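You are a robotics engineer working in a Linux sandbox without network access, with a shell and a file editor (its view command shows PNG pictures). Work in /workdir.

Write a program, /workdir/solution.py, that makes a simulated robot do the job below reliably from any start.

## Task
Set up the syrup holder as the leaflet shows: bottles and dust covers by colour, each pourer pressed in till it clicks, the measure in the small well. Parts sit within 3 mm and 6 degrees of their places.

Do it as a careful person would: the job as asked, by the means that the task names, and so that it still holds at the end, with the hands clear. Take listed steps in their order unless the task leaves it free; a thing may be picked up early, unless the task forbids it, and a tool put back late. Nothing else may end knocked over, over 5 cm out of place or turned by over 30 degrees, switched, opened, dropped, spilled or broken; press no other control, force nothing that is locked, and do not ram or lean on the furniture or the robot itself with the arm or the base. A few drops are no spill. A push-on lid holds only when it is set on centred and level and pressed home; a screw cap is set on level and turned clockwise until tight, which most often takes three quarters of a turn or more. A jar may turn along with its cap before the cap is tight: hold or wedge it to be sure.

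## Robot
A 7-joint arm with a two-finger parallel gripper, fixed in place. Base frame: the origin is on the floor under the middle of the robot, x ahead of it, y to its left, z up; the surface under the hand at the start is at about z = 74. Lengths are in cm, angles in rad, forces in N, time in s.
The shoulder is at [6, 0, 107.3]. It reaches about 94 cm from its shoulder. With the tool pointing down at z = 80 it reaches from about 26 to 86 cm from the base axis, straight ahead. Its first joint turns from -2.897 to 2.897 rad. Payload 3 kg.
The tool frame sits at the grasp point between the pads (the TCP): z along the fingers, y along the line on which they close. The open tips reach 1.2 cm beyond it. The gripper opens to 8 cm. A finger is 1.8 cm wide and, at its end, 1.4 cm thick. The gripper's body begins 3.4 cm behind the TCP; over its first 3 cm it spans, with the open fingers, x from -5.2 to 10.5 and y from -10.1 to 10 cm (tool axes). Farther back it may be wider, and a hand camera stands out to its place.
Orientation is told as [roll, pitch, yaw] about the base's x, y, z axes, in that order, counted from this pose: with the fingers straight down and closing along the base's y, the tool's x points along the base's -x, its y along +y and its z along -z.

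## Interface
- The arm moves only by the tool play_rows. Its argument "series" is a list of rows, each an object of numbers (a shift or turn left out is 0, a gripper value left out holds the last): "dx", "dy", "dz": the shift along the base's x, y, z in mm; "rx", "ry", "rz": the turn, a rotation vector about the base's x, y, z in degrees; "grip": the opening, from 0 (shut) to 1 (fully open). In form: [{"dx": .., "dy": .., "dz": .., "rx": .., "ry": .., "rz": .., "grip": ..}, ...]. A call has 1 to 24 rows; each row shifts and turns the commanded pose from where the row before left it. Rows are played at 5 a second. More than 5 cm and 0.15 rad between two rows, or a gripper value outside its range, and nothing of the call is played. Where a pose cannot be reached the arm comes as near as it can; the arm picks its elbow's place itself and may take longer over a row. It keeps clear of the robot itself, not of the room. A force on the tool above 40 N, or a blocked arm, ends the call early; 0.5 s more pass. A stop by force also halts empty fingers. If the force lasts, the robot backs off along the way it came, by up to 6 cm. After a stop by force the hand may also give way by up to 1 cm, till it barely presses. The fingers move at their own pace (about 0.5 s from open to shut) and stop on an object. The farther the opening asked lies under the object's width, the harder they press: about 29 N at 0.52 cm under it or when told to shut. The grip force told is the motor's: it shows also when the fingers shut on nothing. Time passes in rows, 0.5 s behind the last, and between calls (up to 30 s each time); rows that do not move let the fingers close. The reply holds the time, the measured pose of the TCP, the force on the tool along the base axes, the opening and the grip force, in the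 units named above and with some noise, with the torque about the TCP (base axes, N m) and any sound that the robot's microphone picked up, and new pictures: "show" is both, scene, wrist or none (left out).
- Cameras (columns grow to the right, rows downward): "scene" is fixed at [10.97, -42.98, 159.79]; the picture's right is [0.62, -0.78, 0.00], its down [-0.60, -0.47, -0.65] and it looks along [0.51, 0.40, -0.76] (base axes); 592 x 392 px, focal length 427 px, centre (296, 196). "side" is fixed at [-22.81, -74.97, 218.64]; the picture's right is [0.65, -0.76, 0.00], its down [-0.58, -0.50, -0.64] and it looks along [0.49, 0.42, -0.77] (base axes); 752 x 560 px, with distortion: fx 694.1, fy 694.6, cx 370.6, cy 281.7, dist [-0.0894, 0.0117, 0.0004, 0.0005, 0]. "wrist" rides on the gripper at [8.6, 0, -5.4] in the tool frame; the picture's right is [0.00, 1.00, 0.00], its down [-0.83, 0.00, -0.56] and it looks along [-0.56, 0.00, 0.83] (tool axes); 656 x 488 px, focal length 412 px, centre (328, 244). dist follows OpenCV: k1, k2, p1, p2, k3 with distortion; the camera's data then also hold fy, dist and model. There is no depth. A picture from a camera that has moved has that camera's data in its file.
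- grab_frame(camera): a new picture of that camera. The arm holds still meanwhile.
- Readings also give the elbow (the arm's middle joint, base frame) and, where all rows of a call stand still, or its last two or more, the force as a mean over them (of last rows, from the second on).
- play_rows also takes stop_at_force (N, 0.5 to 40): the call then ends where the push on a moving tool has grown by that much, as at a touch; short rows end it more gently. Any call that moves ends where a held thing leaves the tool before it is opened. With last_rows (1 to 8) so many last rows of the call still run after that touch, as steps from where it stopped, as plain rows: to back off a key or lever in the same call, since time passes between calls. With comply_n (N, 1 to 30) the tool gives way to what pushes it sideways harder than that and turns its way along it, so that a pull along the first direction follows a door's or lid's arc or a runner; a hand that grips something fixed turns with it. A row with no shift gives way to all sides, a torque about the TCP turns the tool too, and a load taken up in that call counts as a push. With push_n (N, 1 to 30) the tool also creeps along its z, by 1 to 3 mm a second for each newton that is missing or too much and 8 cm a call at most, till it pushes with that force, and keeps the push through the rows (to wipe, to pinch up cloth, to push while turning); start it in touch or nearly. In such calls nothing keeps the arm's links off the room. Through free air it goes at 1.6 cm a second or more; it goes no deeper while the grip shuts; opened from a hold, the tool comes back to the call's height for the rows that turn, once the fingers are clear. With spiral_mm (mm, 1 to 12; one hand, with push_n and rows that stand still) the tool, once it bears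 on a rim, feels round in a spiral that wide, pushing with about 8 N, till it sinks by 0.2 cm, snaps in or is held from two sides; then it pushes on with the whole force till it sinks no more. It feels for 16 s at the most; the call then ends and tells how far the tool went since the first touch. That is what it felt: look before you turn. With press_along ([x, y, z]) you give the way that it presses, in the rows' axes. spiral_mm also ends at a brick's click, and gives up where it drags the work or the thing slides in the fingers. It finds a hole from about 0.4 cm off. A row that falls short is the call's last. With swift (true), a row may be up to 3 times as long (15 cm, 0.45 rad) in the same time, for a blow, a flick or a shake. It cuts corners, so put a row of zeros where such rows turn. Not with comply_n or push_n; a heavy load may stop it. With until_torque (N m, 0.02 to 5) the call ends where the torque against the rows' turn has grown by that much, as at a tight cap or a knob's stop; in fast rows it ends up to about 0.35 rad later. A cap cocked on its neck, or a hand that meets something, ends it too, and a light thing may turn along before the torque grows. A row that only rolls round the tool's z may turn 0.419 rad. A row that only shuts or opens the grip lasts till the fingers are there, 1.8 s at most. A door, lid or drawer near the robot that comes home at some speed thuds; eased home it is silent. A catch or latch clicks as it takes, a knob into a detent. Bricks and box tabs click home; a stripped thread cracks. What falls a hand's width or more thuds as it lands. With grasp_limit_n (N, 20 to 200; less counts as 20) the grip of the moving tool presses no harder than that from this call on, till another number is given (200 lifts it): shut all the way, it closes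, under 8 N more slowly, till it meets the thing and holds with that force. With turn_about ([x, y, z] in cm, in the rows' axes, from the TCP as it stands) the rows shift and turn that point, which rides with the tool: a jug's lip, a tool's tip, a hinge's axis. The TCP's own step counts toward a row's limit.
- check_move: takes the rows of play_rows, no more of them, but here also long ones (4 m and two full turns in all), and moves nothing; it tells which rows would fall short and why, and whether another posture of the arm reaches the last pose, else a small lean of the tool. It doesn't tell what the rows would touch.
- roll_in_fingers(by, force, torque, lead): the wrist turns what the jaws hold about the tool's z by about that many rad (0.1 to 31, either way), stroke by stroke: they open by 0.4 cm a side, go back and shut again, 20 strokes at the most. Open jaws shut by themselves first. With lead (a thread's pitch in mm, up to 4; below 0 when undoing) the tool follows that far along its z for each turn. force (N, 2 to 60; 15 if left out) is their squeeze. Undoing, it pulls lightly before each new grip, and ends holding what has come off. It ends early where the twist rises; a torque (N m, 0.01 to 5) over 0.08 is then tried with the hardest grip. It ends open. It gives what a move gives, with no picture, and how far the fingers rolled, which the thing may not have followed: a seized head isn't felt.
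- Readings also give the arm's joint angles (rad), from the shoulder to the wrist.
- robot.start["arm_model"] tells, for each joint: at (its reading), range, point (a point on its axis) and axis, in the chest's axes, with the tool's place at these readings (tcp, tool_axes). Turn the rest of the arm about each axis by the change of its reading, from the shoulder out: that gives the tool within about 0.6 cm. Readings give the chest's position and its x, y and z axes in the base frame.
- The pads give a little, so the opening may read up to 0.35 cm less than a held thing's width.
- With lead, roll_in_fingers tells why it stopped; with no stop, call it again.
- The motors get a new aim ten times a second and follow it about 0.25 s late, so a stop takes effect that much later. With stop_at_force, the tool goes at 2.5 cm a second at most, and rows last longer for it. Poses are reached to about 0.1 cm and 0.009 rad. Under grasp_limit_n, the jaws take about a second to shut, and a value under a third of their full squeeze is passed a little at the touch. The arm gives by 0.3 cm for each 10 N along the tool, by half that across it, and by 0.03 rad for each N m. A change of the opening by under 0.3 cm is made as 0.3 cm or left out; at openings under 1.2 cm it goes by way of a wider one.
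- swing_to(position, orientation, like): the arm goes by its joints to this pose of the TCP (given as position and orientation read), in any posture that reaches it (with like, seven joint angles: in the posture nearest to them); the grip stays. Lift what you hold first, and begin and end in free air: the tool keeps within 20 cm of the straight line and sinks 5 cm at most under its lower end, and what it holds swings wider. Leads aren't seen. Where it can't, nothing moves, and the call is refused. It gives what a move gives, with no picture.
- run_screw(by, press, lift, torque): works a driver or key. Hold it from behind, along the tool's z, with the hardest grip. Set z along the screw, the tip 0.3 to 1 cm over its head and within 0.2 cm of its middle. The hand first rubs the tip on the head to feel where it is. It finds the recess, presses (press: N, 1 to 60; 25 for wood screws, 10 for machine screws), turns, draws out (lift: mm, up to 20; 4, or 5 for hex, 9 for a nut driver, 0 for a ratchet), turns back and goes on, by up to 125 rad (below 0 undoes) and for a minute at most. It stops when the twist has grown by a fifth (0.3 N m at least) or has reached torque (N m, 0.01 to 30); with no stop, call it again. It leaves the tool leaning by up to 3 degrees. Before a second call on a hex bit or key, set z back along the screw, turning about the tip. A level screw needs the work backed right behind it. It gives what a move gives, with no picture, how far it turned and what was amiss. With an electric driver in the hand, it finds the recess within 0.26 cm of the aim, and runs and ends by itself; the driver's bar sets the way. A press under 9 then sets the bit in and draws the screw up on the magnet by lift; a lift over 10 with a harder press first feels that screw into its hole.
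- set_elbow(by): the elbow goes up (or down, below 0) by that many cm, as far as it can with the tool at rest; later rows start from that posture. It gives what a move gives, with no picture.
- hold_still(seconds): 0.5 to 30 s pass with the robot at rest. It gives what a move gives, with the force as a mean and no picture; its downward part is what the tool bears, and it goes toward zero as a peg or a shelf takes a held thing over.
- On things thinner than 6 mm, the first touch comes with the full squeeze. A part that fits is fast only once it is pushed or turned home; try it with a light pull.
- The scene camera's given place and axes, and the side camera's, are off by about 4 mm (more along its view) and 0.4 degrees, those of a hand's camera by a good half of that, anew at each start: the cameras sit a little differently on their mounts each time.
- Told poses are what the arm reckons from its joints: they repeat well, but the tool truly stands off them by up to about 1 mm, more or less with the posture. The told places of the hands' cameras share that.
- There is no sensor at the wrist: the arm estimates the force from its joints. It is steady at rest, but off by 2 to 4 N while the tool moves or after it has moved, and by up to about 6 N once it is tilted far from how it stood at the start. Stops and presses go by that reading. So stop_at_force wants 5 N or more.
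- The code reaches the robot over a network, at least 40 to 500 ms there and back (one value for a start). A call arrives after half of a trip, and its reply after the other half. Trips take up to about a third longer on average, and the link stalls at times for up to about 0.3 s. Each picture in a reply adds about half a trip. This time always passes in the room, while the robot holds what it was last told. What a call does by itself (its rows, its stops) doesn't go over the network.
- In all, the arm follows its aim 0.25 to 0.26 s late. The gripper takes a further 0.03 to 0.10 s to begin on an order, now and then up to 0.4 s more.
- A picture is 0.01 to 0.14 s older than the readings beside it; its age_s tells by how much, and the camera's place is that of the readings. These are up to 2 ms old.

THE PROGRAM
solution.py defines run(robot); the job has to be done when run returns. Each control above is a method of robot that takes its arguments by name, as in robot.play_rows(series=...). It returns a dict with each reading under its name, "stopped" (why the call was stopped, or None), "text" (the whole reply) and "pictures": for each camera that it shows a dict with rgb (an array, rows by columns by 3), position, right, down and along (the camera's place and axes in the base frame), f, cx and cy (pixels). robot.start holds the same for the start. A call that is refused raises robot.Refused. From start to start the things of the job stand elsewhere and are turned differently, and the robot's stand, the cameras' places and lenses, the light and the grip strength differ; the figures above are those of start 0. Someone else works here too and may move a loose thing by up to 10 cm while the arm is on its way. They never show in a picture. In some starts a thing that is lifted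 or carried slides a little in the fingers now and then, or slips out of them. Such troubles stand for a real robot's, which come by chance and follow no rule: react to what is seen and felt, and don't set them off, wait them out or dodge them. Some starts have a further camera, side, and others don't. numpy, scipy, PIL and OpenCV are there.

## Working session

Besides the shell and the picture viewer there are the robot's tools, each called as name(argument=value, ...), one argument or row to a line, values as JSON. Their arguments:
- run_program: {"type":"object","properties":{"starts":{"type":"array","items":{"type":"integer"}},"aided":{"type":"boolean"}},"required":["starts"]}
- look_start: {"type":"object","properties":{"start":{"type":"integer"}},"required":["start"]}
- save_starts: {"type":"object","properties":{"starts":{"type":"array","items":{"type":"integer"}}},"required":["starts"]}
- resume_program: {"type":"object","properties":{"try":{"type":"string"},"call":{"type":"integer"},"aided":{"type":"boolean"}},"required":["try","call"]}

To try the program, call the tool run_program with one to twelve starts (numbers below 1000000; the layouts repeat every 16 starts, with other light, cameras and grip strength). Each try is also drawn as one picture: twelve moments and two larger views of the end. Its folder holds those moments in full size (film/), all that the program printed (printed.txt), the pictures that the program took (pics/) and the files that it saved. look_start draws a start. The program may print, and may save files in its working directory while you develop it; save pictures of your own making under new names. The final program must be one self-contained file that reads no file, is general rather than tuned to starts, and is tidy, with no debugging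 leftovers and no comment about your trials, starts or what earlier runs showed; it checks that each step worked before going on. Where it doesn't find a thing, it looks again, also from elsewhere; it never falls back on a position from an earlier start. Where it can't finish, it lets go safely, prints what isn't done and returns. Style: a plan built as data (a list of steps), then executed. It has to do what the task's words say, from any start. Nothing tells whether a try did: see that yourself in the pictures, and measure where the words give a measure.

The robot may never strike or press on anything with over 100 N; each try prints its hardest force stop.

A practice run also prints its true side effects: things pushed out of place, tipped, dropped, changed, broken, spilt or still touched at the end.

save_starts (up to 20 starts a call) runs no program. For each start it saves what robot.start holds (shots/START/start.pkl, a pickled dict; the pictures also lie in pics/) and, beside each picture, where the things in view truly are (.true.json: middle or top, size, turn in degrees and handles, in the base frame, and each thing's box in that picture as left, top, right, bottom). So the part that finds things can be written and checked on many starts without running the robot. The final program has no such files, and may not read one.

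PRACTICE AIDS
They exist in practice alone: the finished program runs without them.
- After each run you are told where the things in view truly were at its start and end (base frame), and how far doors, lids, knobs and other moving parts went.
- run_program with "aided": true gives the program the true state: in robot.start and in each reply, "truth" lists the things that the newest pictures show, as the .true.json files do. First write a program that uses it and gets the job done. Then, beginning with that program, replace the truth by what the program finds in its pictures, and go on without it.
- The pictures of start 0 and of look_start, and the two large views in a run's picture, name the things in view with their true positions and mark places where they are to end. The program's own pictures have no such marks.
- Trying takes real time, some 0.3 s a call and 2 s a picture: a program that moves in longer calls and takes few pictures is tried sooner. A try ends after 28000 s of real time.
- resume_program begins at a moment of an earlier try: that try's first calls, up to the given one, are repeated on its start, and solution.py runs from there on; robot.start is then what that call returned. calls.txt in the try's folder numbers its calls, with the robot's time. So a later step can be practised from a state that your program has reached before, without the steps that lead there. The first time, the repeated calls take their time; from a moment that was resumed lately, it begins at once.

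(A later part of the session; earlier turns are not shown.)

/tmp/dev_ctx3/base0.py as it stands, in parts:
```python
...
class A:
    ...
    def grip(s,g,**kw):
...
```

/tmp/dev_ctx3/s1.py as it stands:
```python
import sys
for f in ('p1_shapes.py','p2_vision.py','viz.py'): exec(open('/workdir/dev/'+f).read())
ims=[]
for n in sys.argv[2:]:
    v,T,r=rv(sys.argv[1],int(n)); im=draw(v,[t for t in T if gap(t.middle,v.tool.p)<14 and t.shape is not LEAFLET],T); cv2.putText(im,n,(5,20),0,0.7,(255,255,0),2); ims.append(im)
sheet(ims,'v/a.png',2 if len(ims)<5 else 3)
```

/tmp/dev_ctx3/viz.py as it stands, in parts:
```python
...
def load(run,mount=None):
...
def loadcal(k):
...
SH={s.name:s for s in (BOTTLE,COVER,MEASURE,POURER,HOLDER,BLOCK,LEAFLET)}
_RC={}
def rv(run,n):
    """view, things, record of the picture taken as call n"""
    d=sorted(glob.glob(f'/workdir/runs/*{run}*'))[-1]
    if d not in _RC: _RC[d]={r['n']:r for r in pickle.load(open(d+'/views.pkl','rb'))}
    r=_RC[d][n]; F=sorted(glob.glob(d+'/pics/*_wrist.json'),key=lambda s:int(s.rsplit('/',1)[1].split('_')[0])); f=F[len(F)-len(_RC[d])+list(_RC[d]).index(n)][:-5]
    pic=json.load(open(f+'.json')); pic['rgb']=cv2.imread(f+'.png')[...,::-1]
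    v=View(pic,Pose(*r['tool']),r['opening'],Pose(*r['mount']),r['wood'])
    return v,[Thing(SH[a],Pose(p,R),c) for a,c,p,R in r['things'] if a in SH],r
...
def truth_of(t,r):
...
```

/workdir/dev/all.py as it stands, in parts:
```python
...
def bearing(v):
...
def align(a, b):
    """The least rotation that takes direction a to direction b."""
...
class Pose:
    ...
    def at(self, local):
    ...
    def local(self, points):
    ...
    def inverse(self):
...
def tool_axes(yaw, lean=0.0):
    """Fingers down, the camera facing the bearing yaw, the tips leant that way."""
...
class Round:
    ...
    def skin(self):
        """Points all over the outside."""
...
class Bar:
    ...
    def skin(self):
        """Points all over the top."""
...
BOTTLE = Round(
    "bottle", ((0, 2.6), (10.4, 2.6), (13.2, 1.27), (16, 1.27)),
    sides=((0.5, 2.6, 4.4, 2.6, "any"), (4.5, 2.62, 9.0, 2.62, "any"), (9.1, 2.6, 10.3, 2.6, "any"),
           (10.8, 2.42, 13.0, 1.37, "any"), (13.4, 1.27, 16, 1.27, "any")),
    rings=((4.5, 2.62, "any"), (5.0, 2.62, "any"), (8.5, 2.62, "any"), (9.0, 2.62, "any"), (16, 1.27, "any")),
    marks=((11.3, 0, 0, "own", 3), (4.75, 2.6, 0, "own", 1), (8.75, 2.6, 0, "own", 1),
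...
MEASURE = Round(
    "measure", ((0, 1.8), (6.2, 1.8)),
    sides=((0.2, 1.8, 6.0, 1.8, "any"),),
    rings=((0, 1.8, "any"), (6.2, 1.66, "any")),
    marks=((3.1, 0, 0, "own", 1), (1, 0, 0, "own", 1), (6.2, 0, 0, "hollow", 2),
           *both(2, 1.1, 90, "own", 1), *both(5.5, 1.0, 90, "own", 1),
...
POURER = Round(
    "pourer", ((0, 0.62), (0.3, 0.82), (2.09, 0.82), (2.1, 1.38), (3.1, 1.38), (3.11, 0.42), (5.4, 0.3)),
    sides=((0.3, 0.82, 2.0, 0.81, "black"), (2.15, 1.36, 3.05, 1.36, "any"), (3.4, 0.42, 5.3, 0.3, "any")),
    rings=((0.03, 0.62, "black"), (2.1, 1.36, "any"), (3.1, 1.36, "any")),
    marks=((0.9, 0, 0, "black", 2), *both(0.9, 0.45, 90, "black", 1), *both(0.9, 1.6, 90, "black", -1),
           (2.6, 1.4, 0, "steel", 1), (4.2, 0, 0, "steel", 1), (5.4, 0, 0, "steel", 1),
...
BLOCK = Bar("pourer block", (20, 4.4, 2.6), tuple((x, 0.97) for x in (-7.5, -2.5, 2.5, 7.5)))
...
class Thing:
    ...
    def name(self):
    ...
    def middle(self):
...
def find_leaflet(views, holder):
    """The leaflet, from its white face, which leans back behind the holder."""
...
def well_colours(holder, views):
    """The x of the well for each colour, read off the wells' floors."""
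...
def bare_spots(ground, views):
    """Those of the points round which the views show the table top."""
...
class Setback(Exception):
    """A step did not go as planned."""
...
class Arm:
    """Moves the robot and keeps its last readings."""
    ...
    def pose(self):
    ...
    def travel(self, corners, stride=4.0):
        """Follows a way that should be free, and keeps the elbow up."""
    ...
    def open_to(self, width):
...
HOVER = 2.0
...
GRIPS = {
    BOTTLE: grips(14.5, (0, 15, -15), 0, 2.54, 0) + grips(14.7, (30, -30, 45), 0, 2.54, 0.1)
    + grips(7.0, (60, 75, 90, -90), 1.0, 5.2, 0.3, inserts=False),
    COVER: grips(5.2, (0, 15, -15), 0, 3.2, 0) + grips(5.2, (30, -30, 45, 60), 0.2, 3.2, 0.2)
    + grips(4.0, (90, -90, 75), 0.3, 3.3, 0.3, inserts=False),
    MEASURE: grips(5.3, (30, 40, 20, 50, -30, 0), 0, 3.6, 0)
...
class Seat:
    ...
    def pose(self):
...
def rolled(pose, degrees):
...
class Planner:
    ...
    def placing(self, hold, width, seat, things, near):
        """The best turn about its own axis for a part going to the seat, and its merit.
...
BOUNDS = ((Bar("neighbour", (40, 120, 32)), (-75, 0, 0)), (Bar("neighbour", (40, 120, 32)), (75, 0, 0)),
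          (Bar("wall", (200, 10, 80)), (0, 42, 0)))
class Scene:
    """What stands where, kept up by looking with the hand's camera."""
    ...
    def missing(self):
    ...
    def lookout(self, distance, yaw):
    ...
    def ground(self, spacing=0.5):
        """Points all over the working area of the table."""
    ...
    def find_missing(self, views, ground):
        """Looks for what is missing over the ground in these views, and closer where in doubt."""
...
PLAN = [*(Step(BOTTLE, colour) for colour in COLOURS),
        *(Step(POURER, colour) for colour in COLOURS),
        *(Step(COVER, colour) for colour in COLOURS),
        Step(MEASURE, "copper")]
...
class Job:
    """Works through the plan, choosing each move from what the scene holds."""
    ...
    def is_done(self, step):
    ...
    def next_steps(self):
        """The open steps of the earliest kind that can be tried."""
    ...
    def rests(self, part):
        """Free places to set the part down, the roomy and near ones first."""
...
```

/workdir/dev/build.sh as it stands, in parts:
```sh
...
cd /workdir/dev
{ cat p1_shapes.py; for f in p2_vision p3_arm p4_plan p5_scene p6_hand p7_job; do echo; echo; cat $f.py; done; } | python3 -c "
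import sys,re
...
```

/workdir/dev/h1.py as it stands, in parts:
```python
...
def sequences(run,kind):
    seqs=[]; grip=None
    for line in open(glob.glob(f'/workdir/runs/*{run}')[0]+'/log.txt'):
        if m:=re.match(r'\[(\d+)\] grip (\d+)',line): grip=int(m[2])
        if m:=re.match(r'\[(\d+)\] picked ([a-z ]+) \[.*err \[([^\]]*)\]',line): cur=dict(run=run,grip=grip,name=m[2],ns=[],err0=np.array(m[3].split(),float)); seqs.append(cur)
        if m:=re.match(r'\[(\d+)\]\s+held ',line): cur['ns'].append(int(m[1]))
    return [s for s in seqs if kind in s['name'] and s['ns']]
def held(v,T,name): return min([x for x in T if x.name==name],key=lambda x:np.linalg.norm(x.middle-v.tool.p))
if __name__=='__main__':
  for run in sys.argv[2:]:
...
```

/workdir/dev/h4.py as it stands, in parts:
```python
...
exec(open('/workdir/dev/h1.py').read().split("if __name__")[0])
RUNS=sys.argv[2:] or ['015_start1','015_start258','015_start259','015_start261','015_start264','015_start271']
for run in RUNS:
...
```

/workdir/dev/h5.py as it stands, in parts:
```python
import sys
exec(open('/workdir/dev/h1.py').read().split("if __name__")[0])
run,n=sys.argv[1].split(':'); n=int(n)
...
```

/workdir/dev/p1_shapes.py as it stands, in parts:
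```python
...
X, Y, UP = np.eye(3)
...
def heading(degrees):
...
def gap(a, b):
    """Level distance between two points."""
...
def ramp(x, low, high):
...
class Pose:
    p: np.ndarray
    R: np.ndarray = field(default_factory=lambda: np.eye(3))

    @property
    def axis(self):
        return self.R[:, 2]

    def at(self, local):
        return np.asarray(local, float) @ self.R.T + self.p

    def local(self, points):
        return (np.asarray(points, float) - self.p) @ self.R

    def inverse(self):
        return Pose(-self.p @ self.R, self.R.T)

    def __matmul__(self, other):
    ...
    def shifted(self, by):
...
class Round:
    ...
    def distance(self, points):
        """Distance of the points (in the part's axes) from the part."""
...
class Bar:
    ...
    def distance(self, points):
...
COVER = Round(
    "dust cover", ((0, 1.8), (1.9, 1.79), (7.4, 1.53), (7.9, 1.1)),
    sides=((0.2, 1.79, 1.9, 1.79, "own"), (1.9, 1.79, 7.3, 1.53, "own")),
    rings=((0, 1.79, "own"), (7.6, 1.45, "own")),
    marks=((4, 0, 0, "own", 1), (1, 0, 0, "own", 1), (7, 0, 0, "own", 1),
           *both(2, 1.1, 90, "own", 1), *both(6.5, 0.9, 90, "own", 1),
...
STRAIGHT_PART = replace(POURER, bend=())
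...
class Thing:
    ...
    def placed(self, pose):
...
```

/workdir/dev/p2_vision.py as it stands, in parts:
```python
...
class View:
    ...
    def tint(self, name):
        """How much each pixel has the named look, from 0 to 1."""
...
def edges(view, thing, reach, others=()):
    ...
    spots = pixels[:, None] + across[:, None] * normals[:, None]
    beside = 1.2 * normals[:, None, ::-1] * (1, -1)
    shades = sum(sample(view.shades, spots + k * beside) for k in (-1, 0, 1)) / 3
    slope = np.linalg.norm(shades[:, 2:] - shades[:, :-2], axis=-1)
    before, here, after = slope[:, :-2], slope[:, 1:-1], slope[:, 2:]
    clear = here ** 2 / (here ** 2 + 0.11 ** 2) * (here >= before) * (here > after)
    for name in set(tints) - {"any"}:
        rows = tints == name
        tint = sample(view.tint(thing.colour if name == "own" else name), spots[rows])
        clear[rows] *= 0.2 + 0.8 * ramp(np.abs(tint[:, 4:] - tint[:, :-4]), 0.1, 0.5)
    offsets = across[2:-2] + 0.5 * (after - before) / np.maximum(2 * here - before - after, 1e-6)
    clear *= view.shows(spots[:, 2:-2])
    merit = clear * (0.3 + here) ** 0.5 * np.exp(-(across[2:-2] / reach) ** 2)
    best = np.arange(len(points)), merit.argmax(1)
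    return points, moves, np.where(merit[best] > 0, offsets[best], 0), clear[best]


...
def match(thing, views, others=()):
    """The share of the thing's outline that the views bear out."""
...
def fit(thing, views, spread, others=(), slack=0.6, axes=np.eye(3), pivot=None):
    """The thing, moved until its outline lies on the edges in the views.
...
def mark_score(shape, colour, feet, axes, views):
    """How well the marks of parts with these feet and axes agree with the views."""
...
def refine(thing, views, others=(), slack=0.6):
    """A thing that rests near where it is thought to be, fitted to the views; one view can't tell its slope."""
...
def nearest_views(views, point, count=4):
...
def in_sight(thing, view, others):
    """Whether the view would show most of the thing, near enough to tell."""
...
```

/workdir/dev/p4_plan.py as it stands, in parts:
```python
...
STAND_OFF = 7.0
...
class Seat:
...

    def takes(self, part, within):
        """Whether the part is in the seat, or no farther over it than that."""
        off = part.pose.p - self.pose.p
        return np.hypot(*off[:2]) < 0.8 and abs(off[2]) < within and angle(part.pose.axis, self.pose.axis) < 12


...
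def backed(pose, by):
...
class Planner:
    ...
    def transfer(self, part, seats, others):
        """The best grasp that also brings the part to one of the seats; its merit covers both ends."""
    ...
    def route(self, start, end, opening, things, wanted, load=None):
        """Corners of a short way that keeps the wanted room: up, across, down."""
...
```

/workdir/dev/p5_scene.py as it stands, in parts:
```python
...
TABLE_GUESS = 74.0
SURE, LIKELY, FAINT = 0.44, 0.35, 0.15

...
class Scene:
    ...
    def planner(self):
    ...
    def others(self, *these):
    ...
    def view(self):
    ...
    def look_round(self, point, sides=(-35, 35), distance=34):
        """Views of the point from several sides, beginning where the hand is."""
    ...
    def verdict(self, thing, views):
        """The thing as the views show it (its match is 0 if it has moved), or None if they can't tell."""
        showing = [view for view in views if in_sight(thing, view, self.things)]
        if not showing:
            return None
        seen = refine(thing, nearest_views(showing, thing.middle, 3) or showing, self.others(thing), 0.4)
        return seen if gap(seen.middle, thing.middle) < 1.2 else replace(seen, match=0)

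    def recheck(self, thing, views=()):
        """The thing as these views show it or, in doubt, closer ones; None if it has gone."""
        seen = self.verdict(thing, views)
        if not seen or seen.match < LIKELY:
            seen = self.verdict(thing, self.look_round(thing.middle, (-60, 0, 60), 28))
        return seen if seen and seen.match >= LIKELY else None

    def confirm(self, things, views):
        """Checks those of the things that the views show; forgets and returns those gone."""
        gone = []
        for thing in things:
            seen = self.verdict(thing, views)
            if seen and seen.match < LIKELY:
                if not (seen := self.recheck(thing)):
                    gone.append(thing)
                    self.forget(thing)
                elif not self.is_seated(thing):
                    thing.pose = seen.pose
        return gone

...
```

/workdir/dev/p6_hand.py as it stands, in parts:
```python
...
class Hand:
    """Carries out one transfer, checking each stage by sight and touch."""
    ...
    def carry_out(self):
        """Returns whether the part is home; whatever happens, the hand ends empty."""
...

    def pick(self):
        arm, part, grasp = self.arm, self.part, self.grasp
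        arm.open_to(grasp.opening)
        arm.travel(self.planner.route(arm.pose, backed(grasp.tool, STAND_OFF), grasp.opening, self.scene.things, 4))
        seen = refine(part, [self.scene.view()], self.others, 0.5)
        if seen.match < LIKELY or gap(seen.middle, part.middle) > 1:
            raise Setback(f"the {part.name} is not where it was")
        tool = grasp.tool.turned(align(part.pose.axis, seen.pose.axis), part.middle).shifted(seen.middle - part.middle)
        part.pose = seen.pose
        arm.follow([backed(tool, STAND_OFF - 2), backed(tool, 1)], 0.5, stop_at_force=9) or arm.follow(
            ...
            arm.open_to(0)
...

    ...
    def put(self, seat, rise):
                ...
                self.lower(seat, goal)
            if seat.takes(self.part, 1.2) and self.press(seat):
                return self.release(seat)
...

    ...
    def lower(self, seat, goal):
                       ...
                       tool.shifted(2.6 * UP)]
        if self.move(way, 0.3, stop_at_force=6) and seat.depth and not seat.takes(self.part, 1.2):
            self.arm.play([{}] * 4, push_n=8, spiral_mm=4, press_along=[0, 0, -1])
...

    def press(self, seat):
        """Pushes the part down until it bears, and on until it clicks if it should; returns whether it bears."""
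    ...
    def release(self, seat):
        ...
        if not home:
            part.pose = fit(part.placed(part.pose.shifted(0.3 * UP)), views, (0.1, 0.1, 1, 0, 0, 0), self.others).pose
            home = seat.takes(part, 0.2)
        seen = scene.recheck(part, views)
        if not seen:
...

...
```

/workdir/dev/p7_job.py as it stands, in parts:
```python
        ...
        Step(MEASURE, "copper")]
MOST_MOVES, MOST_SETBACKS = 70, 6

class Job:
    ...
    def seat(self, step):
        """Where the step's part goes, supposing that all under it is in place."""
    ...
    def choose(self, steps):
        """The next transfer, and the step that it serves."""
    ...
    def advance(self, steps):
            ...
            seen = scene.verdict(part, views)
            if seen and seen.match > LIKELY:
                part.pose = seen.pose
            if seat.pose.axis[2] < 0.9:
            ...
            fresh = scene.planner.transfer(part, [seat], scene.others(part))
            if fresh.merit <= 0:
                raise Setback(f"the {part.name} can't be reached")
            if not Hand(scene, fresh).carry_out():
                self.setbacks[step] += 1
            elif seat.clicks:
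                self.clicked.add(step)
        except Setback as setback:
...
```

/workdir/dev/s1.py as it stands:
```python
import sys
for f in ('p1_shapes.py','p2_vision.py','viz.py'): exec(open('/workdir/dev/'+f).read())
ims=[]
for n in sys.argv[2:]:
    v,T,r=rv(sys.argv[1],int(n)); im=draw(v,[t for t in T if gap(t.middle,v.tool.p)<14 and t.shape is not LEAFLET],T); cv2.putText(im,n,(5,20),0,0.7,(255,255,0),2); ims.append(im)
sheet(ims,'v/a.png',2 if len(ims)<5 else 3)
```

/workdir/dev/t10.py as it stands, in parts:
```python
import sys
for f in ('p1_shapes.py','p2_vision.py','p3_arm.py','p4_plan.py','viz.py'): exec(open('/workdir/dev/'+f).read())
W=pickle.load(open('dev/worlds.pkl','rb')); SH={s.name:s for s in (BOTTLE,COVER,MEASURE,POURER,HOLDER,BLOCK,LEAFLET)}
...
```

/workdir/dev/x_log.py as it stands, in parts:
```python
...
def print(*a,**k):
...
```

```bash
cd /workdir; cat > dev/h6.py <<'E'
import sys
exec(open('/workdir/dev/h1.py').read().split("if __name__")[0])
RUNS=['015_start1','015_start258','015_start259','015_start261','015_start264','015_start271']
rng=np.random.default_rng(0); R={}
def ungated(s): return replace(s,sides=tuple((*x[:4],'any') for x in s.sides),rings=tuple((*x[:2],'any') for x in s.rings))
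CU=ungated(COVER)
for run in RUNS:
    rv(run,[int(m[1]) for l in open(glob.glob(f'/workdir/runs/*{run}')[0]+'/log.txt') if (m:=re.match(r'\[(\d+)\] grip',l))][0])
    d=sorted(glob.glob(f'/workdir/runs/*{run}*'))[-1]; NS=list(_RC[d])
    G=[int(m[1]) for l in open(d+'/log.txt') if (m:=re.match(r'\[(\d+)\] grip',l))]
    for n in G[::3]:
        if n not in NS: continue
        i=NS.index(n); VV=[rv(run,k) for k in NS[i-1:i+2]]; T=VV[1][1]; r=VV[1][2]
        for t in T:
            if t.shape is not COVER or t.pose.p[2]>80: continue
            for tag,V in (('two',[x[0] for x in VV[:2]]),('one',[VV[2][0]])):
                V=[v for v in V if in_sight(t,v,T)]
                if not V: continue
                O=[o for o in T if o is not t]
                for false in (0,1,1):
                    g=t.placed(t.pose.shifted(false*rng.uniform(1.5,7)*heading(rng.uniform(0,360))))
                    if false and (min(o.distance(g.middle*(1,1,0)+76*UP) for o in O)<2 or not any(in_sight(g,v,O) for v in V)): continue
                    a=refine(g,V,O,0.4); b=refine(replace(g,shape=CU),V,O,0.4)
                    if false and gap(a.middle,t.middle)<0.5: continue
                    mk=mark_score(COVER,t.colour,b.pose.p[None],b.pose.axis[None],V)[0]
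                    R.setdefault((tag,false),[]).append((a.match,b.match,mk,b.match*ramp(mk,0.05,0.4)))
for k,x in sorted(R.items()):
    x=np.array(x); print(k,len(x)); print(np.percentile(x,(0,2,10,50,90,98,100),axis=0).T)
E
python3 dev/h6.py; python3 dev/s1.py 015_start261 43 49 83 89
```

```text
('one', 0) 20
[[0.25 0.27 0.29 0.45 0.58 0.69 0.73]
 [0.58 0.59 0.59 0.75 0.79 0.83 0.83]
 [0.61 0.64 0.85 1.   1.   1.   1.  ]
 [0.58 0.59 0.59 0.75 0.79 0.83 0.83]]
('one', 1) 30
[[ 0.    0.    0.    0.02  0.07  0.1   0.1 ]
 [ 0.01  0.01  0.02  0.07  0.13  0.21  0.22]
 [-0.29 -0.26 -0.17  0.    0.43  0.55  0.57]
 [ 0.    0.    0.    0.    0.11  0.17  0.21]]
('two', 0) 69
[[0.4  0.44 0.52 0.6  0.72 0.78 0.81]
 [0.63 0.65 0.67 0.75 0.8  0.83 0.86]
 [0.57 0.57 0.93 1.   1.   1.   1.  ]
 [0.63 0.65 0.67 0.75 0.8  0.83 0.86]]
('two', 1) 102
[[ 0.    0.    0.    0.02  0.13  0.25  0.39]
 [ 0.01  0.01  0.01  0.06  0.17  0.26  0.43]
 [-0.44 -0.3  -0.14  0.    0.38  0.58  1.  ]
 [ 0.    0.    0.    0.    0.08  0.25  0.43]]
```

View /workdir/v/a.png

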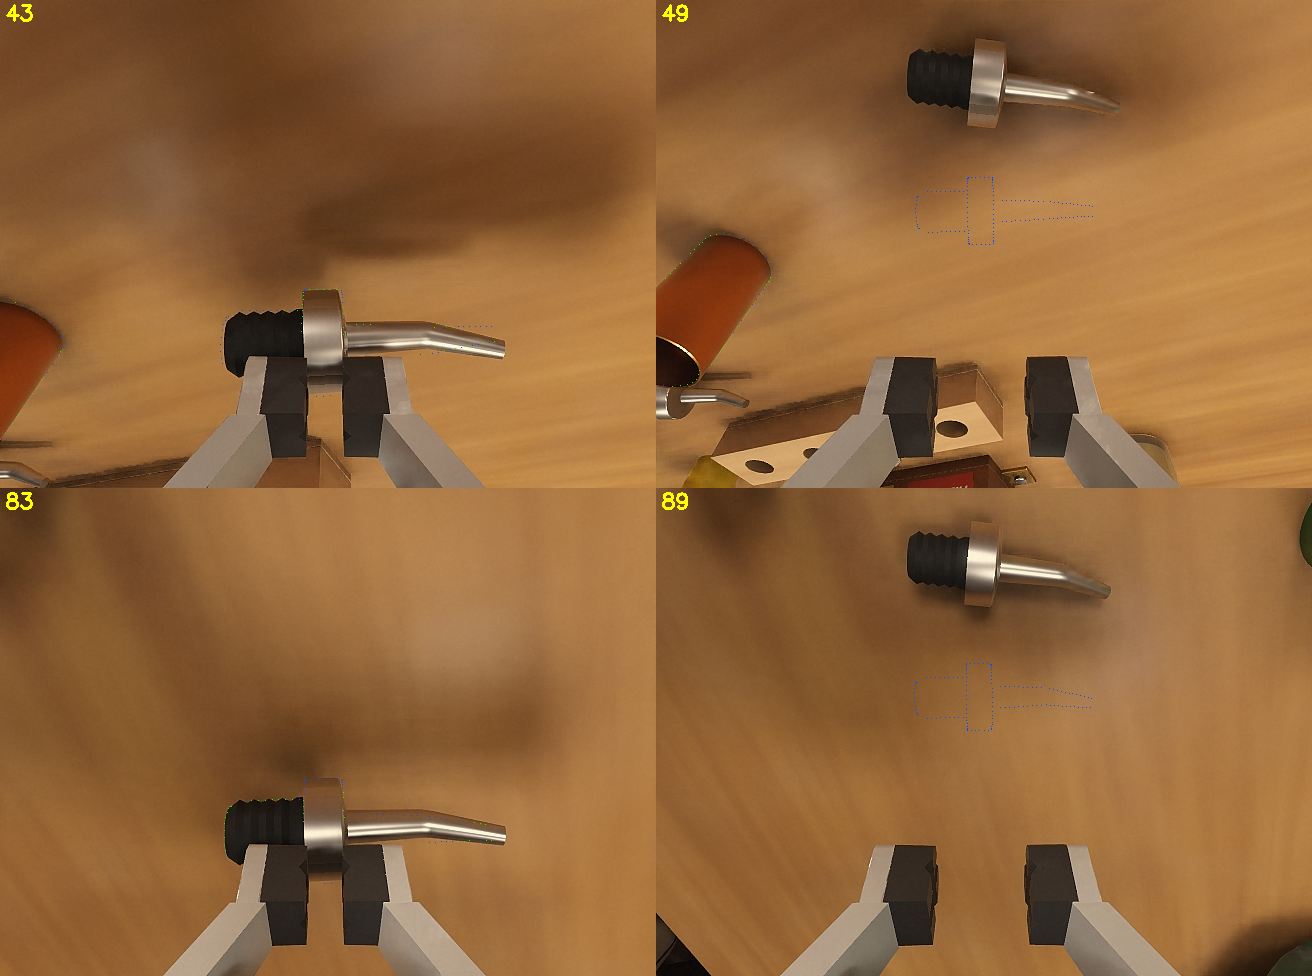

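```bash
cd /workdir/dev; python3 - <<'E'
def sub(f,a,b):
    s=open(f).read(); assert s.count(a)==1,(f,a,s.count(a)); open(f,'w').write(s.replace(a,b))
sub('p1_shapes.py','''    sides=((0.2, 1.79, 1.9, 1.79, "own"), (1.9, 1.79, 7.3, 1.53, "own")),
    rings=((0, 1.79, "own"), (7.6, 1.45, "own")),''','''    sides=((0.2, 1.79, 1.9, 1.79, "any"), (1.9, 1.79, 7.3, 1.53, "any")),
    rings=((0, 1.79, "any"), (7.6, 1.45, "any")),''')
sub('p2_vision.py','view.tint(thing.colour if name == "own" else name), spots[rows])','view.tint(name), spots[rows])')
sub('p5_scene.py','''        seen = refine(thing, nearest_views(showing, thing.middle, 3) or showing, self.others(thing), 0.4)
        return seen if''','''        showing = nearest_views(showing, thing.middle, 3) or showing
        seen = refine(thing, showing, self.others(thing), 0.4)
        if seen.match < CLEAR:
            seen = max(seen, refine(thing, showing, self.others(thing), 1.2), key=lambda option: option.match)
        return seen if''')
sub('p5_scene.py','SURE, LIKELY, FAINT = 0.44, 0.35, 0.15','CLEAR, SURE, LIKELY, FAINT = 0.54, 0.44, 0.35, 0.15')
sub('p5_scene.py','''        if not seen or seen.match < LIKELY:
            seen = self.verdict(thing, self.look_round(thing.middle, (-60, 0, 60), 28))
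        return seen if seen and seen.match >= LIKELY else None''','''        if not seen or seen.match < SURE:
            seen = self.verdict(thing, self.look_round(thing.middle, (-60, 0, 60), 28))
        return seen if seen and seen.match >= SURE else None''')
sub('p5_scene.py','''            if seen and seen.match < LIKELY:
                if not (seen''','''            if seen and seen.match < SURE:
                if not (seen''')
sub('p6_hand.py','''        arm.open_to(grasp.opening)
        arm.travel(self.planner.route(arm.pose, backed(grasp.tool, STAND_OFF), grasp.opening, self.scene.things, 4))
        seen = refine(part, [self.scene.view()], self.others, 0.5)
        if seen.match < LIKELY or gap(seen.middle, part.middle) > 1:
            raise Setback(f"the {part.name} is not where it was")
''','''        self.approach()
        seen = refine(part, [self.scene.view()], self.others, 0.5)
        if seen.match < SURE or gap(seen.middle, part.middle) > 0.6:
            seen = self.scene.recheck(part)
            if not seen or gap(seen.middle, part.middle) > 0.6:
                raise Setback(f"the {part.name} is not where it was")
            self.approach()
''')
sub('p6_hand.py','''    def pick(self):
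''','''    def approach(self):
        arm, grasp = self.arm, self.grasp
        arm.open_to(grasp.opening)
        arm.travel(self.planner.route(arm.pose, backed(grasp.tool, STAND_OFF), grasp.opening, self.scene.things, 4))

    def pick(self):
''')
sub('p6_hand.py','if seat.takes(self.part, 1.2) and self.press(seat):','if seat.takes(self.part, seat.entered) and self.press(seat):')
sub('p6_hand.py','and not seat.takes(self.part, 1.2):','and not seat.takes(self.part, seat.entered):')
sub('p4_plan.py','''    def takes(self, part, within):''','''    @property
    def entered(self):
        """How far over its place a part may be that has passed all rims."""
        return 0.85 if self.clicks else 1.2

    def takes(self, part, within):''')
sub('p6_hand.py','''            part.pose = fit(part.placed(part.pose.shifted(0.3 * UP)), views, (0.1, 0.1, 1, 0, 0, 0), self.others).pose
            home = seat.takes(part, 0.2)
''','''            seen = fit(replace(part, shape=STRAIGHT_PART, pose=part.pose.shifted(0.3 * UP)), views,
                       (0.1, 0.1, 1, 0, 0, 0), self.others)
            part.pose, home = seen.pose, seen.match > CLEAR and seat.takes(seen, 0.15)
''')
sub('p7_job.py','''            if fresh.merit <= 0:
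                raise Setback(f"the {part.name} can't be reached")
            if not Hand(scene, fresh).carry_out():
                self.setbacks[step] += 1
            elif seat.clicks:
''','''            if fresh.merit < 0.7 * transfer.merit:
                fresh, step = self.choose(steps)
            if fresh.part is not part or fresh.merit <= 0:
                return
            if not Hand(scene, fresh).carry_out():
                self.setbacks[step] += 1
            elif fresh.seat.clicks:
''')
sub('p7_job.py','''            if seen and seen.match > LIKELY:
                part.pose''','''            if seen and seen.match > SURE:
                part.pose''')
sub('p7_job.py','MOST_MOVES, MOST_SETBACKS = 70, 6','MOST_MOVES, MOST_SETBACKS = 70, 8')
E
./build.sh; cat t10.py; grep -l "find_missing\|find_parts" t*.py s*.py; python3 - <<'E'
import pickle
W=pickle.load(open('/workdir/dev/worlds.pkl','rb')); print(type(W),len(W)); w=W[list(W)[0]] if isinstance(W,dict) else W[0]; print(str(w)[:900])
E
```

```text
1815 solution.py
import sys
for f in ('p1_shapes.py','p2_vision.py','p3_arm.py','p4_plan.py','viz.py'): exec(open('/workdir/dev/'+f).read())
W=pickle.load(open('dev/worlds.pkl','rb')); SH={s.name:s for s in (BOTTLE,COVER,MEASURE,POURER,HOLDER,BLOCK,LEAFLET)}
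ch=Chain(pickle.load(open('shots/2/start.pkl','rb'))); PL=Planner(ch,74.0)
def d(g): return f'{g.merit:.1f}#{[x for v in GRIPS.values() for i,x in enumerate(range(len(v))) if v[i] is g.grip][0]}'
for k in map(int,sys.argv[1:]) if sys.argv[1:] else range(16):
    O=[Thing(SH[n],Pose(p,R),c) for n,c,p,R in W[k]]; H=O[0]; t0=time.time()
    P=[t for t in O if t.shape is POURER]; P.sort(key=lambda t:-match(t,[]) if 0 else 0); O=[t for t in O if t not in P[4:]]; P=P[:4]
    out=[str(k)]
    def seat(i,z,dep): return Seat(H,Pose(np.array([HOLDER.holes[i][0],0,z])),dep,8)
    free=[]
    for p in P:
        g=max((PL.grasp(p,gr,O) for gr in GRIPS[POURER]),key=lambda g:g.merit-g.grip.cost*(g.merit>0)); free.append(d(g))
    for i,b in enumerate([t for t in O if t.shape is BOTTLE]):
        out.append(d(PL.transfer(b,seat(i,0.8,4.2),O))); b.pose=seat(i,0.8,4.2).pose
    out.append('|')
    G=[PL.transfer(p,seat(i,14.7,3),O) for i,p in enumerate(P)]
    for i,p in enumerate(P): out.append(('U' if p.tilt<10 else '')+d(G[i])+('' if G[i].merit>1 else '>'+free[i]))
    for i,p in enumerate(P): p.pose=seat(i,14.7,3).pose
    out.append('|')
    for i,b in enumerate([t for t in O if t.shape is COVER]):
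        out.append(d(PL.transfer(b,seat(i,15.8,7.5),O))); b.pose=seat(i,15.8,7.5).pose
    out.append(d(PL.transfer([t for t in O if t.shape is MEASURE][0],seat(4,0.8,4.2),O)))
    print(' '.join(out).replace('#0','').replace('-5.0','no'),round(time.time()-t0))
t1.py
t8.py
<class 'dict'> 16
[('holder', '', array([66.45771628, -5.00141361, 74.        ]), array([[ 3.68741315e-04,  9.99999932e-01,  9.07989523e-09],
       [-9.99999932e-01,  3.68741315e-04, -3.33392559e-08],
       [-3.33426018e-08, -9.06760105e-09,  1.00000000e+00]])), ('pourer block', '', array([54.44807127,  5.00714537, 74.00000008]), array([[-5.01866930e-04, -9.99999874e-01,  7.82170759e-10],
       [ 9.99999874e-01, -5.01866930e-04,  5.22908678e-09],
       [-5.22869358e-09,  7.84794966e-10,  1.00000000e+00]])), ('leaflet', '', array([88.01969815, -5.43422196, 87.04985049]), array([[-2.83548016e-02,  4.53807973e-01, -8.90648263e-01],
       [-9.99597922e-01, -1.28728432e-02,  2.52642966e-02],
       [-3.61742497e-08,  8.91006517e-01,  4.53990514e-01]])), ('bottle', 'red', array([ 73.5, -28.2,  74. ]), array([[1., 0., 0.],
       [0., 1., 0.],
       [0., 0., 1.]])), ('bottle', 'yellow', array([74.9, 11.9, 
```

```bash
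cd /workdir; cat > dev/w1.py <<'E'
"""finder regression on recorded surveys -> worlds2"""
import sys
exec(open('/workdir/dev/all.py').read()); exec(open('/workdir/dev/viz.py').read())
class FakeRobot: start=pickle.load(open('/workdir/shots/2/start.pkl','rb'))
for k in map(int,sys.argv[1:]):
    t0=time.time(); V,T,H=loadcal(k); sc=Scene(Arm(FakeRobot)); sc.holder=H; sc.table=H.pose.p[2]; asked=[]
    sc.look_round=lambda p,*a: asked.append(p) or []
    sc.fixtures=[H,find_leaflet(V,H)]+[Thing(bar,H.pose@Pose(np.array(at,float))) for bar,at in BOUNDS]
    sc.wells=well_colours(H,V); sc.bare=bare_spots(sc.ground(3.0),V); sc.find_missing(V,sc.ground())
    E=[np.linalg.norm(truth_of(p,dict(truth=T))[0]) for p in sc.parts]
    print(k,len(V),'missing',[(a.name,b) for a,b in sc.missing()],'asked',len(asked),'worst err',np.round(max(E),2),'min m',{n:round(min(p.match for p in sc.parts if p.shape.name==n),2) for n in dict.fromkeys(p.shape.name for p in sc.parts)},len(sc.bare),round(time.time()-t0),flush=True)
    pickle.dump(dict(things=[(t.shape.name,t.colour,t.pose.p,t.pose.R) for t in sc.things if t.shape.name in SH],bare=sc.bare,wells=sc.wells),open(f'/workdir/dev/world{k}.pkl','wb'))
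E
export OMP_NUM_THREADS=1 OPENBLAS_NUM_THREADS=1; (python3 dev/w1.py 0 1 2 3 4 5 6 7 > /tmp/a.txt 2>&1 &  python3 dev/w1.py 8 9 10 11 12 13 14 15 > /tmp/b.txt 2>&1; wait); cat /tmp/a.txt /tmp/b.txt
```

```text
0 14 missing [] asked 0 worst err 0.15 min m {'bottle': 0.58, 'dust cover': 0.63, 'measure': 0.63, 'pourer': 0.51} 374 31
1 14 missing [('bottle', 'green')] asked 4 worst err 0.2 min m {'bottle': 0.49, 'dust cover': 0.56, 'measure': 0.57, 'pourer': 0.48} 403 29
2 14 missing [] asked 0 worst err 0.26 min m {'bottle': 0.61, 'dust cover': 0.66, 'measure': 0.68, 'pourer': 0.62} 365 25
3 14 missing [] asked 0 worst err 0.21 min m {'bottle': 0.51, 'dust cover': 0.62, 'measure': 0.6, 'pourer': 0.49} 362 31
4 14 missing [] asked 0 worst err 0.13 min m {'bottle': 0.58, 'dust cover': 0.66, 'measure': 0.58, 'pourer': 0.56} 382 24
5 14 missing [] asked 0 worst err 0.2 min m {'bottle': 0.61, 'dust cover': 0.7, 'measure': 0.68, 'pourer': 0.6} 406 24
6 14 missing [] asked 0 worst err 0.4 min m {'bottle': 0.54, 'dust cover': 0.61, 'measure': 0.56, 'pourer': 0.55} 352 33
7 14 missing [] asked 0 worst err 0.18 min m {'bottle': 0.52, 'dust cover': 0.62, 'measure': 0.57, 'pourer': 0.52} 402 29
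8 14 missing [] asked 0 worst err 0.13 min m {'bottle': 0.48, 'dust cover': 0.57, 'measure': 0.59, 'pourer': 0.54} 382 29
9 14 missing [] asked 0 worst err 0.14 min m {'bottle': 0.59, 'dust cover': 0.61, 'measure': 0.66, 'pourer': 0.63} 367 29
10 14 missing [] asked 0 worst err 0.39 min m {'bottle': 0.56, 'dust cover': 0.63, 'measure': 0.68, 'pourer': 0.48} 363 23
11 14 missing [] asked 0 worst err 0.23 min m {'bottle': 0.47, 'dust cover': 0.59, 'measure': 0.47, 'pourer': 0.49} 387 23
12 14 missing [] asked 0 worst err 0.22 min m {'bottle': 0.55, 'dust cover': 0.63, 'measure': 0.61, 'pourer': 0.58} 395 24
13 14 missing [] asked 0 worst err 0.21 min m {'bottle': 0.58, 'dust cover': 0.64, 'measure': 0.67, 'pourer': 0.58} 391 26
14 14 missing [] asked 0 worst err 0.25 min m {'bottle': 0.6, 'dust cover': 0.59, 'measure': 0.59, 'pourer': 0.53} 386 32
15 14 missing [] asked 0 worst err 0.15 min m {'bottle': 0.51, 'dust cover': 0.56, 'measure': 0.52, 'pourer': 0.46} 363 32
```

```bash
cd /workdir; cat > dev/w2.py <<'E'
"""planner-only dry run: w2.py [seed] layouts"""
import sys
exec(open('/workdir/dev/all.py').read()); exec(open('/workdir/dev/viz.py').read())
class FakeRobot: start=pickle.load(open('/workdir/shots/2/start.pkl','rb'))
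def world(k):
    W=pickle.load(open(f'/workdir/dev/world{k}.pkl','rb')); job=Job(FakeRobot); sc=job.scene
    T=[Thing(SH[a],Pose(p,R),c) for a,c,p,R in W['things']]
    if k==1 and not any(t.name=='green bottle' for t in T): T.append(Thing(BOTTLE,Pose(np.array([59.4,-21.6,74])),'green'))
    H=sc.holder=T[0]; sc.table=H.pose.p[2]; sc.block=[t for t in T if t.shape is BLOCK][0]
    sc.fixtures=T[:2]+[Thing(bar,H.pose@Pose(np.array(at,float))) for bar,at in BOUNDS]
    sc.parts=[t for t in T if isinstance(t.shape,Round)]; sc.bare,sc.wells=W['bare'],W['wells']
    return job
def scatter(sc,part,rng,lying,centre,spread):
    for _ in range(500):
        p=np.r_[centre[:2]+rng.uniform(0,spread)*heading(rng.uniform(0,360))[:2],sc.table]
        if lying:
            foot,slope=part.shape.rests[rng.integers(len(part.shape.rests))]; ax=np.cos(np.radians(slope))*heading(rng.uniform(0,360))+np.sin(np.radians(slope))*UP
            pose=rolled(Pose(p+foot*UP-ax*(1,1,0)*part.shape.height/2,align(UP,ax)),0)
            pose=rolled(pose,bearing(pose.R.T@-UP)+rng.choice([-50,50]))
        else: pose=Pose(p)
        g=part.placed(pose); sk=pose.at(part.shape.skin()); L=sc.holder.pose.local(p)
        if min(o.distance(sk).min() for o in sc.others(part))>0.1 and min(g.distance(o.middle) for o in sc.others(part))>0.5 and -30<L[1]<30: part.pose=pose; return
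def dry(k,seed):
    job=world(k); sc=job.scene; rng=np.random.default_rng(seed*100+k); out=[]; t0=time.time(); pose=sc.lookout(50,bearing(sc.holder.middle))
    drops=set(rng.choice(15,2,replace=False)) if seed else set()
    for i in range(45):
        steps=job.next_steps()
        if not steps: break
        tr,step=job.choose(steps); p=tr.part; tag=(p.colour[:1] if p.shape is not MEASURE else '')+p.shape.name[0].upper()
        if tr.merit<=0: out.append(f'{tag}:NO'); job.setbacks[step]+=4; continue
        O=sc.others(p); hold=p.pose.inverse()@tr.grasp.tool; pl=sc.planner
        deg,m=pl.placing(hold,tr.grasp.grip.width,tr.seat,O,tr.grasp.tool); goal=rolled(tr.seat.pose,deg); note=''
        try: pl.route(Pose(np.r_[p.middle[:2],sc.table+36],tool_axes(bearing(p.middle)+35,-10)),backed(tr.grasp.tool,STAND_OFF),tr.grasp.opening,sc.things,4)
        except Setback: note+='!approach'
        try: pl.route(tr.grasp.tool.shifted(1.5*UP),goal.shifted((tr.seat.depth+HOVER)*UP)@hold,tr.grasp.grip.width,O,2.5,p.placed(hold.inverse()))
        except Setback: note+='!carry'
        out.append(f"{tag}{'' if tr.seat.depth>2.1 or tr.seat.clicks else '>'}{GRIPS[p.shape].index(tr.grasp.grip) or ''}"+(f'({tr.merit:.1f})' if tr.merit<1.15 else '')+note)
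        if i in drops:
            scatter(sc,p,rng,p.shape is POURER or rng.random()<0.75,p.middle+rng.uniform(0,0.7)*(tr.seat.pose.p-p.middle),7); out[-1]+='*drop'; continue
        p.pose=goal
        if tr.seat.clicks: job.clicked.add(step)
    undone=[str(s) for s in PLAN if not job.is_done(s)]
    print(k,seed,' '.join(out),'UNDONE' if undone else '',undone or '',f'{time.time()-t0:.0f}s',flush=True)
if __name__=='__main__':
    for seed in map(int,sys.argv[1].split(',')):
        for k in map(int,sys.argv[2:]): dry(k,seed)
E
export OMP_NUM_THREADS=1 OPENBLAS_NUM_THREADS=1; (python3 dev/w2.py 0 0 1 2 3 4 5 6 7 > /tmp/a.txt 2>&1 &  python3 dev/w2.py 0 8 9 10 11 12 13 14 15 > /tmp/b.txt 2>&1; wait); cat /tmp/a.txt /tmp/b.txt
```

```text
0 0 P>13(0.7) rB yB gB pB P1 P3 P3 P>14(0.8) P1 rD yD gD pD M   106s
1 0 yD> P>13(0.8) rB!approach yB gB pB1!approach P P1 P3 P>14(0.9) P1 rD yD gD pD M   98s
2 0 pD> P>13(1.0) rB!approach yB!approach gB!approach pB3!approach P1 P3 P1 P>7 P1 rD yD gD pD M   46s
3 0 rB yB1!approach gB pB!approach P P P3 P>7 P1 rD yD3 gD pD M   25s
4 0 rB!approach yB gB pB P3 P3 P>13(0.9) P1 M> P>7 P1 rD yD gD pD M   77s
5 0 P>13(1.0) P>13(0.9) rB1!approach yB!approach gB pB1!approach P1 P P1 P>7 P2 rD yD gD pD M   40s
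6 0 yB> P>13(0.9) rB5!approach yB gB!approach pB3!approach P1 P2 P>15 P1 P>15(1.1) P1 rD yD gD pD M!approach   128s
7 0 P>19 rB1!approach yB gB!approach pB!approach P1 P1 P2 P>13(1.0) P1 rD yD gD pD M   48s
8 0 rB yB gB pB!approach P P2 P>8 P1 P>14(0.9) P1 rD yD gD1 pD M   43s
9 0 rB1!approach yB gB pB!approach P P3 P1 yD> P3 rD yD gD pD M   70s
10 0 P>18(1.1) P>13(0.9) rB!approach yB gB pB P P1 P1 P3 rD yD gD pD M   40s
11 0 rB1!approach yB1!approach gB!approach pB3!approach P3 P>7 P4 P>14(0.9) P4 P>14(0.6) P1 rD yD gD pD M!approach   116s
12 0 P>13(0.9) P>15 rB3!approach yB gB!approach pB3!approach P P1 P3 P1 rD yD gD pD M   55s
13 0 P>13(0.9) rB!approach yB gB pB P1 P1 P>14(0.9) P1 yD> P>14(0.9) P1 rD yD gD pD M   110s
14 0 P>14(0.9) rB!approach yB gB pB P1 P1 P>8 P1 P>19 P1 rD yD gD pD M   58s
15 0 P> P>13(0.8) rB1!approach yB gB pB1!approach P P1 P1 P>13(0.9) P1 rD yD gD pD M   60s
```

run_program(
  starts=[258,256,260,262,263,265,266,267,268,269,270],
  aided=true,
)

```text
start 258: the program ran to its end; ended at 1062 s after 429 calls; force stops 0; side effects: none; picture: runs/016_start258/film.png
truly, at the start (base frame, cm): red syrup bottle middle [75.3, 34.9, 82.0], turned -15.0 degrees; red dust cover middle [50.9, 20.7, 77.9], turned -36.0 degrees; yellow syrup bottle middle [24.6, 72.1, 82.0], turned -26.0 degrees; yellow dust cover middle [45.5, 22.9, 77.9], turned -134.0 degrees; green syrup bottle middle [71.8, 43.3, 82.0], turned -46.0 degrees; green dust cover middle [57.9, 13.7, 77.9], turned 60.0 degrees; purple syrup bottle middle [41.4, 80.6, 82.0], turned 50.0 degrees; purple dust cover middle [56.4, 36.6, 77.9], turned 25.0 degrees; copper thimble measure middle [22.0, 51.8, 77.1], turned 91.0 degrees; steel pourer middle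 [36.4, 57.9, 75.3], turned 1.0 degrees; steel pourer middle [31.4, 34.4, 75.3], turned 127.0 degrees; steel pourer middle [40.1, 35.3, 75.3], turned 33.0 degrees; steel pourer middle [48.4, 44.0, 75.3], turned 64.0 degrees; pourer block middle [38.5, 45.5, 75.3], turned -45.0 degrees
truly, at the end (base frame, cm): red syrup bottle middle [45.1, 55.7, 82.8], turned -10.0 degrees; red dust cover middle [45.2, 55.8, 93.8], turned -31.0 degrees; yellow syrup bottle middle [50.2, 50.8, 82.8], turned -31.0 degrees; yellow dust cover middle [50.3, 50.7, 93.8], turned -109.0 degrees; green syrup bottle middle [55.1, 45.8, 82.8], turned -41.0 degrees; green dust cover middle [55.0, 45.9, 93.8], turned 95.0 degrees; purple syrup bottle middle [60.1, 40.9, 82.8], turned 24.0 degrees; purple dust cover middle [60.2, 40.8, 93.8], turned 70.0 degrees; copper thimble measure middle [63.9, 37.3, 77.9], turned 5.0 degrees; steel pourer middle [60.1, 40.9, 92.5], turned -39.0 degrees; steel pourer middle [55.1, 45.8, 92.5], turned -30.0 degrees; steel pourer middle [50.2, 50.8, 92.5], turned -85.0 degrees; steel pourer middle [45.1, 55.7, 92.5], turned -14.0 degrees
The syrup holder is set up.

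start 256: the simulator could not run this start; take another

start 260: the simulator could not run this start; take another

start 262: the simulator could not run this start; take another

start 263: the simulator could not run this start; take another

start 265: the program ran to its end; ended at 1063 s after 437 calls; force stops 0; side effects: none; picture: runs/016_start265/film.png
truly, at the start (base frame, cm): red syrup bottle middle [80.7, -36.2, 82.0], turned -63.0 degrees; red dust cover middle [50.3, -31.8, 77.9], turned -41.0 degrees; yellow syrup bottle middle [68.1, 13.5, 82.0], turned -43.0 degrees; yellow dust cover middle [47.9, -20.0, 77.9], turned 37.0 degrees; green syrup bottle middle [58.8, -35.8, 82.0], turned 93.0 degrees; green dust cover middle [43.3, -38.5, 77.9], turned -156.0 degrees; purple syrup bottle middle [79.0, 16.8, 82.0], turned 146.0 degrees; purple dust cover middle [57.5, -21.8, 77.9], turned -85.0 degrees; copper thimble measure middle [41.8, 11.9, 77.1], turned -149.0 degrees; steel pourer middle [50.5, 13.1, 75.3], turned 15.0 degrees; steel pourer middle [58.9, 6.3, 78.3], turned -90.0 degrees; steel pourer middle [51.9, -0.5, 75.3], turned -115.0 degrees; steel pourer middle [51.1, -19.4, 75.8], turned -5.0 degrees
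truly, at the end (base frame, cm): red syrup bottle middle [66.3, 2.4, 82.8], turned -43.0 degrees; red dust cover middle [66.3, 2.4, 93.8], turned -40.0 degrees; yellow syrup bottle middle [66.3, -4.6, 82.8], turned -43.0 degrees; yellow dust cover middle [66.3, -4.6, 93.8], turned 57.0 degrees; green syrup bottle middle [66.3, -11.6, 82.8], turned 93.0 degrees; green dust cover middle [66.3, -11.6, 93.8], turned -176.0 degrees; purple syrup bottle middle [66.3, -18.6, 82.8], turned 146.0 degrees; purple dust cover middle [66.3, -18.6, 93.8], turned -54.0 degrees; copper thimble measure middle [66.4, -23.8, 77.9], turned 120.0 degrees; steel pourer middle [66.3, -4.6, 92.5], turned -128.0 degrees; steel pourer middle [66.3, 2.4, 92.5], turned -89.0 degrees; steel pourer middle [66.3, -11.6, 92.5], turned -68.0 degrees; steel pourer middle [66.3, -18.6, 92.5], turned 133.0 degrees
pourer in the purple bottle: the pourer did not stay as it was put; looking again
The syrup holder is set up.

start 266: the simulator could not run this start; take another

start 267: the program ran to its end; ended at 1187 s after 439 calls; force stops 0; side effects: none; picture: runs/016_start267/film.png
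truly, at the start (base frame, cm): red syrup bottle middle [80.3, 41.0, 82.0], turned -28.0 degrees; red dust cover middle [44.8, 24.5, 77.9], turned 114.0 degrees; yellow syrup bottle middle [54.8, 64.4, 82.0], turned -44.0 degrees; yellow dust cover middle [53.7, 32.5, 77.9], turned -121.0 degrees; green syrup bottle middle [75.7, 25.8, 82.0], turned -157.0 degrees; green dust cover middle [66.6, 10.7, 77.9], turned -178.0 degrees; purple syrup bottle middle [49.8, 76.7, 82.0], turned -41.0 degrees; purple dust cover middle [62.4, 30.7, 77.9], turned 8.0 degrees; copper thimble measure middle [38.4, 70.0, 77.1], turned 138.0 degrees; steel pourer middle [36.7, 61.2, 75.3], turned 86.0 degrees; steel pourer middle [41.4, 38.4, 75.3], turned 52.0 degrees; steel pourer middle [49.0, 47.9, 75.3], turned 32.0 degrees; steel pourer middle [54.8, 45.3, 75.9], turned 102.0 degrees; pourer block middle [45.5, 45.5, 75.3], turned -45.0 degrees
truly, at the end (base frame, cm): red syrup bottle middle [52.3, 55.7, 82.8], turned -3.0 degrees; red dust cover middle [52.2, 55.7, 93.8], turned 119.0 degrees; yellow syrup bottle middle [57.2, 50.7, 82.8], turned -39.0 degrees; yellow dust cover middle [57.2, 50.8, 93.8], turned -95.0 degrees; green syrup bottle middle [62.1, 45.8, 82.8], turned -151.0 degrees; green dust cover middle [62.2, 45.8, 93.8], turned 167.0 degrees; purple syrup bottle middle [67.2, 41.0, 82.8], turned -56.0 degrees; purple dust cover middle [67.2, 40.9, 93.8], turned 31.0 degrees; copper thimble measure middle [70.8, 37.2, 77.9], turned -163.0 degrees; steel pourer middle [57.2, 50.7, 92.5], turned -140.0 degrees; steel pourer middle [52.3, 55.7, 92.5], turned -80.0 degrees; steel pourer middle [67.2, 41.0, 92.5], turned 153.0 degrees; steel pourer middle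 [62.1, 45.8, 92.5], turned -146.0 degrees
pourer in the green bottle: the pourer slipped out; looking again
The syrup holder is set up.

start 268: the simulator could not run this start; take another

start 269: the simulator could not run this start; take another

start 270: the simulator could not run this start; take another
```

```bash
cd /workdir; for d in runs/016_*; do echo $d $(ls $d | tr '\n' ' ') $(tail -n1 $d/log.txt 2>/dev/null | cut -c1-80); done; df -h /workdir /tmp | tail -2; du -sh runs; dmesg 2>/dev/null | tail -3; cat /sys/fs/cgroup/memory.peak /sys/fs/cgroup/memory.max /sys/fs/cgroup/memory.events 2>/dev/null
```

```text
runs/016_start256 log.txt pics printed.txt solution.py [2] elbow {'by': 2.021042228552375} [-0.33 -0.41 -0.46 2.22 -0.19 1.3 -0.7 ]
runs/016_start258 calls.txt film film.png log.txt pics printed.txt solution.py views.pkl [429] end t 2327
runs/016_start260 pics printed.txt solution.py
runs/016_start262 pics printed.txt solution.py
runs/016_start263 log.txt pics printed.txt solution.py [29] holder:0.82 leaflet:0.63 neighbour:0.00 neighbour:0.00 wall:0.00 pourer blo
runs/016_start265 calls.txt film film.png log.txt pics printed.txt solution.py views.pkl [437] end t 2330
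runs/016_start266 log.txt pics printed.txt solution.py [30] holder:0.86 leaflet:0.40 neighbour:0.00 neighbour:0.00 wall:0.00 pourer blo
runs/016_start267 calls.txt film film.png log.txt pics printed.txt solution.py views.pkl [439] end t 2406
runs/016_start268 pics printed.txt solution.py
runs/016_start269 pics printed.txt solution.py
runs/016_start270 pics printed.txt solution.py
/dev/vda        252G  2.9G   79G   4% /
/dev/vda        252G  2.9G   79G   4% /
1.4G	runs
```

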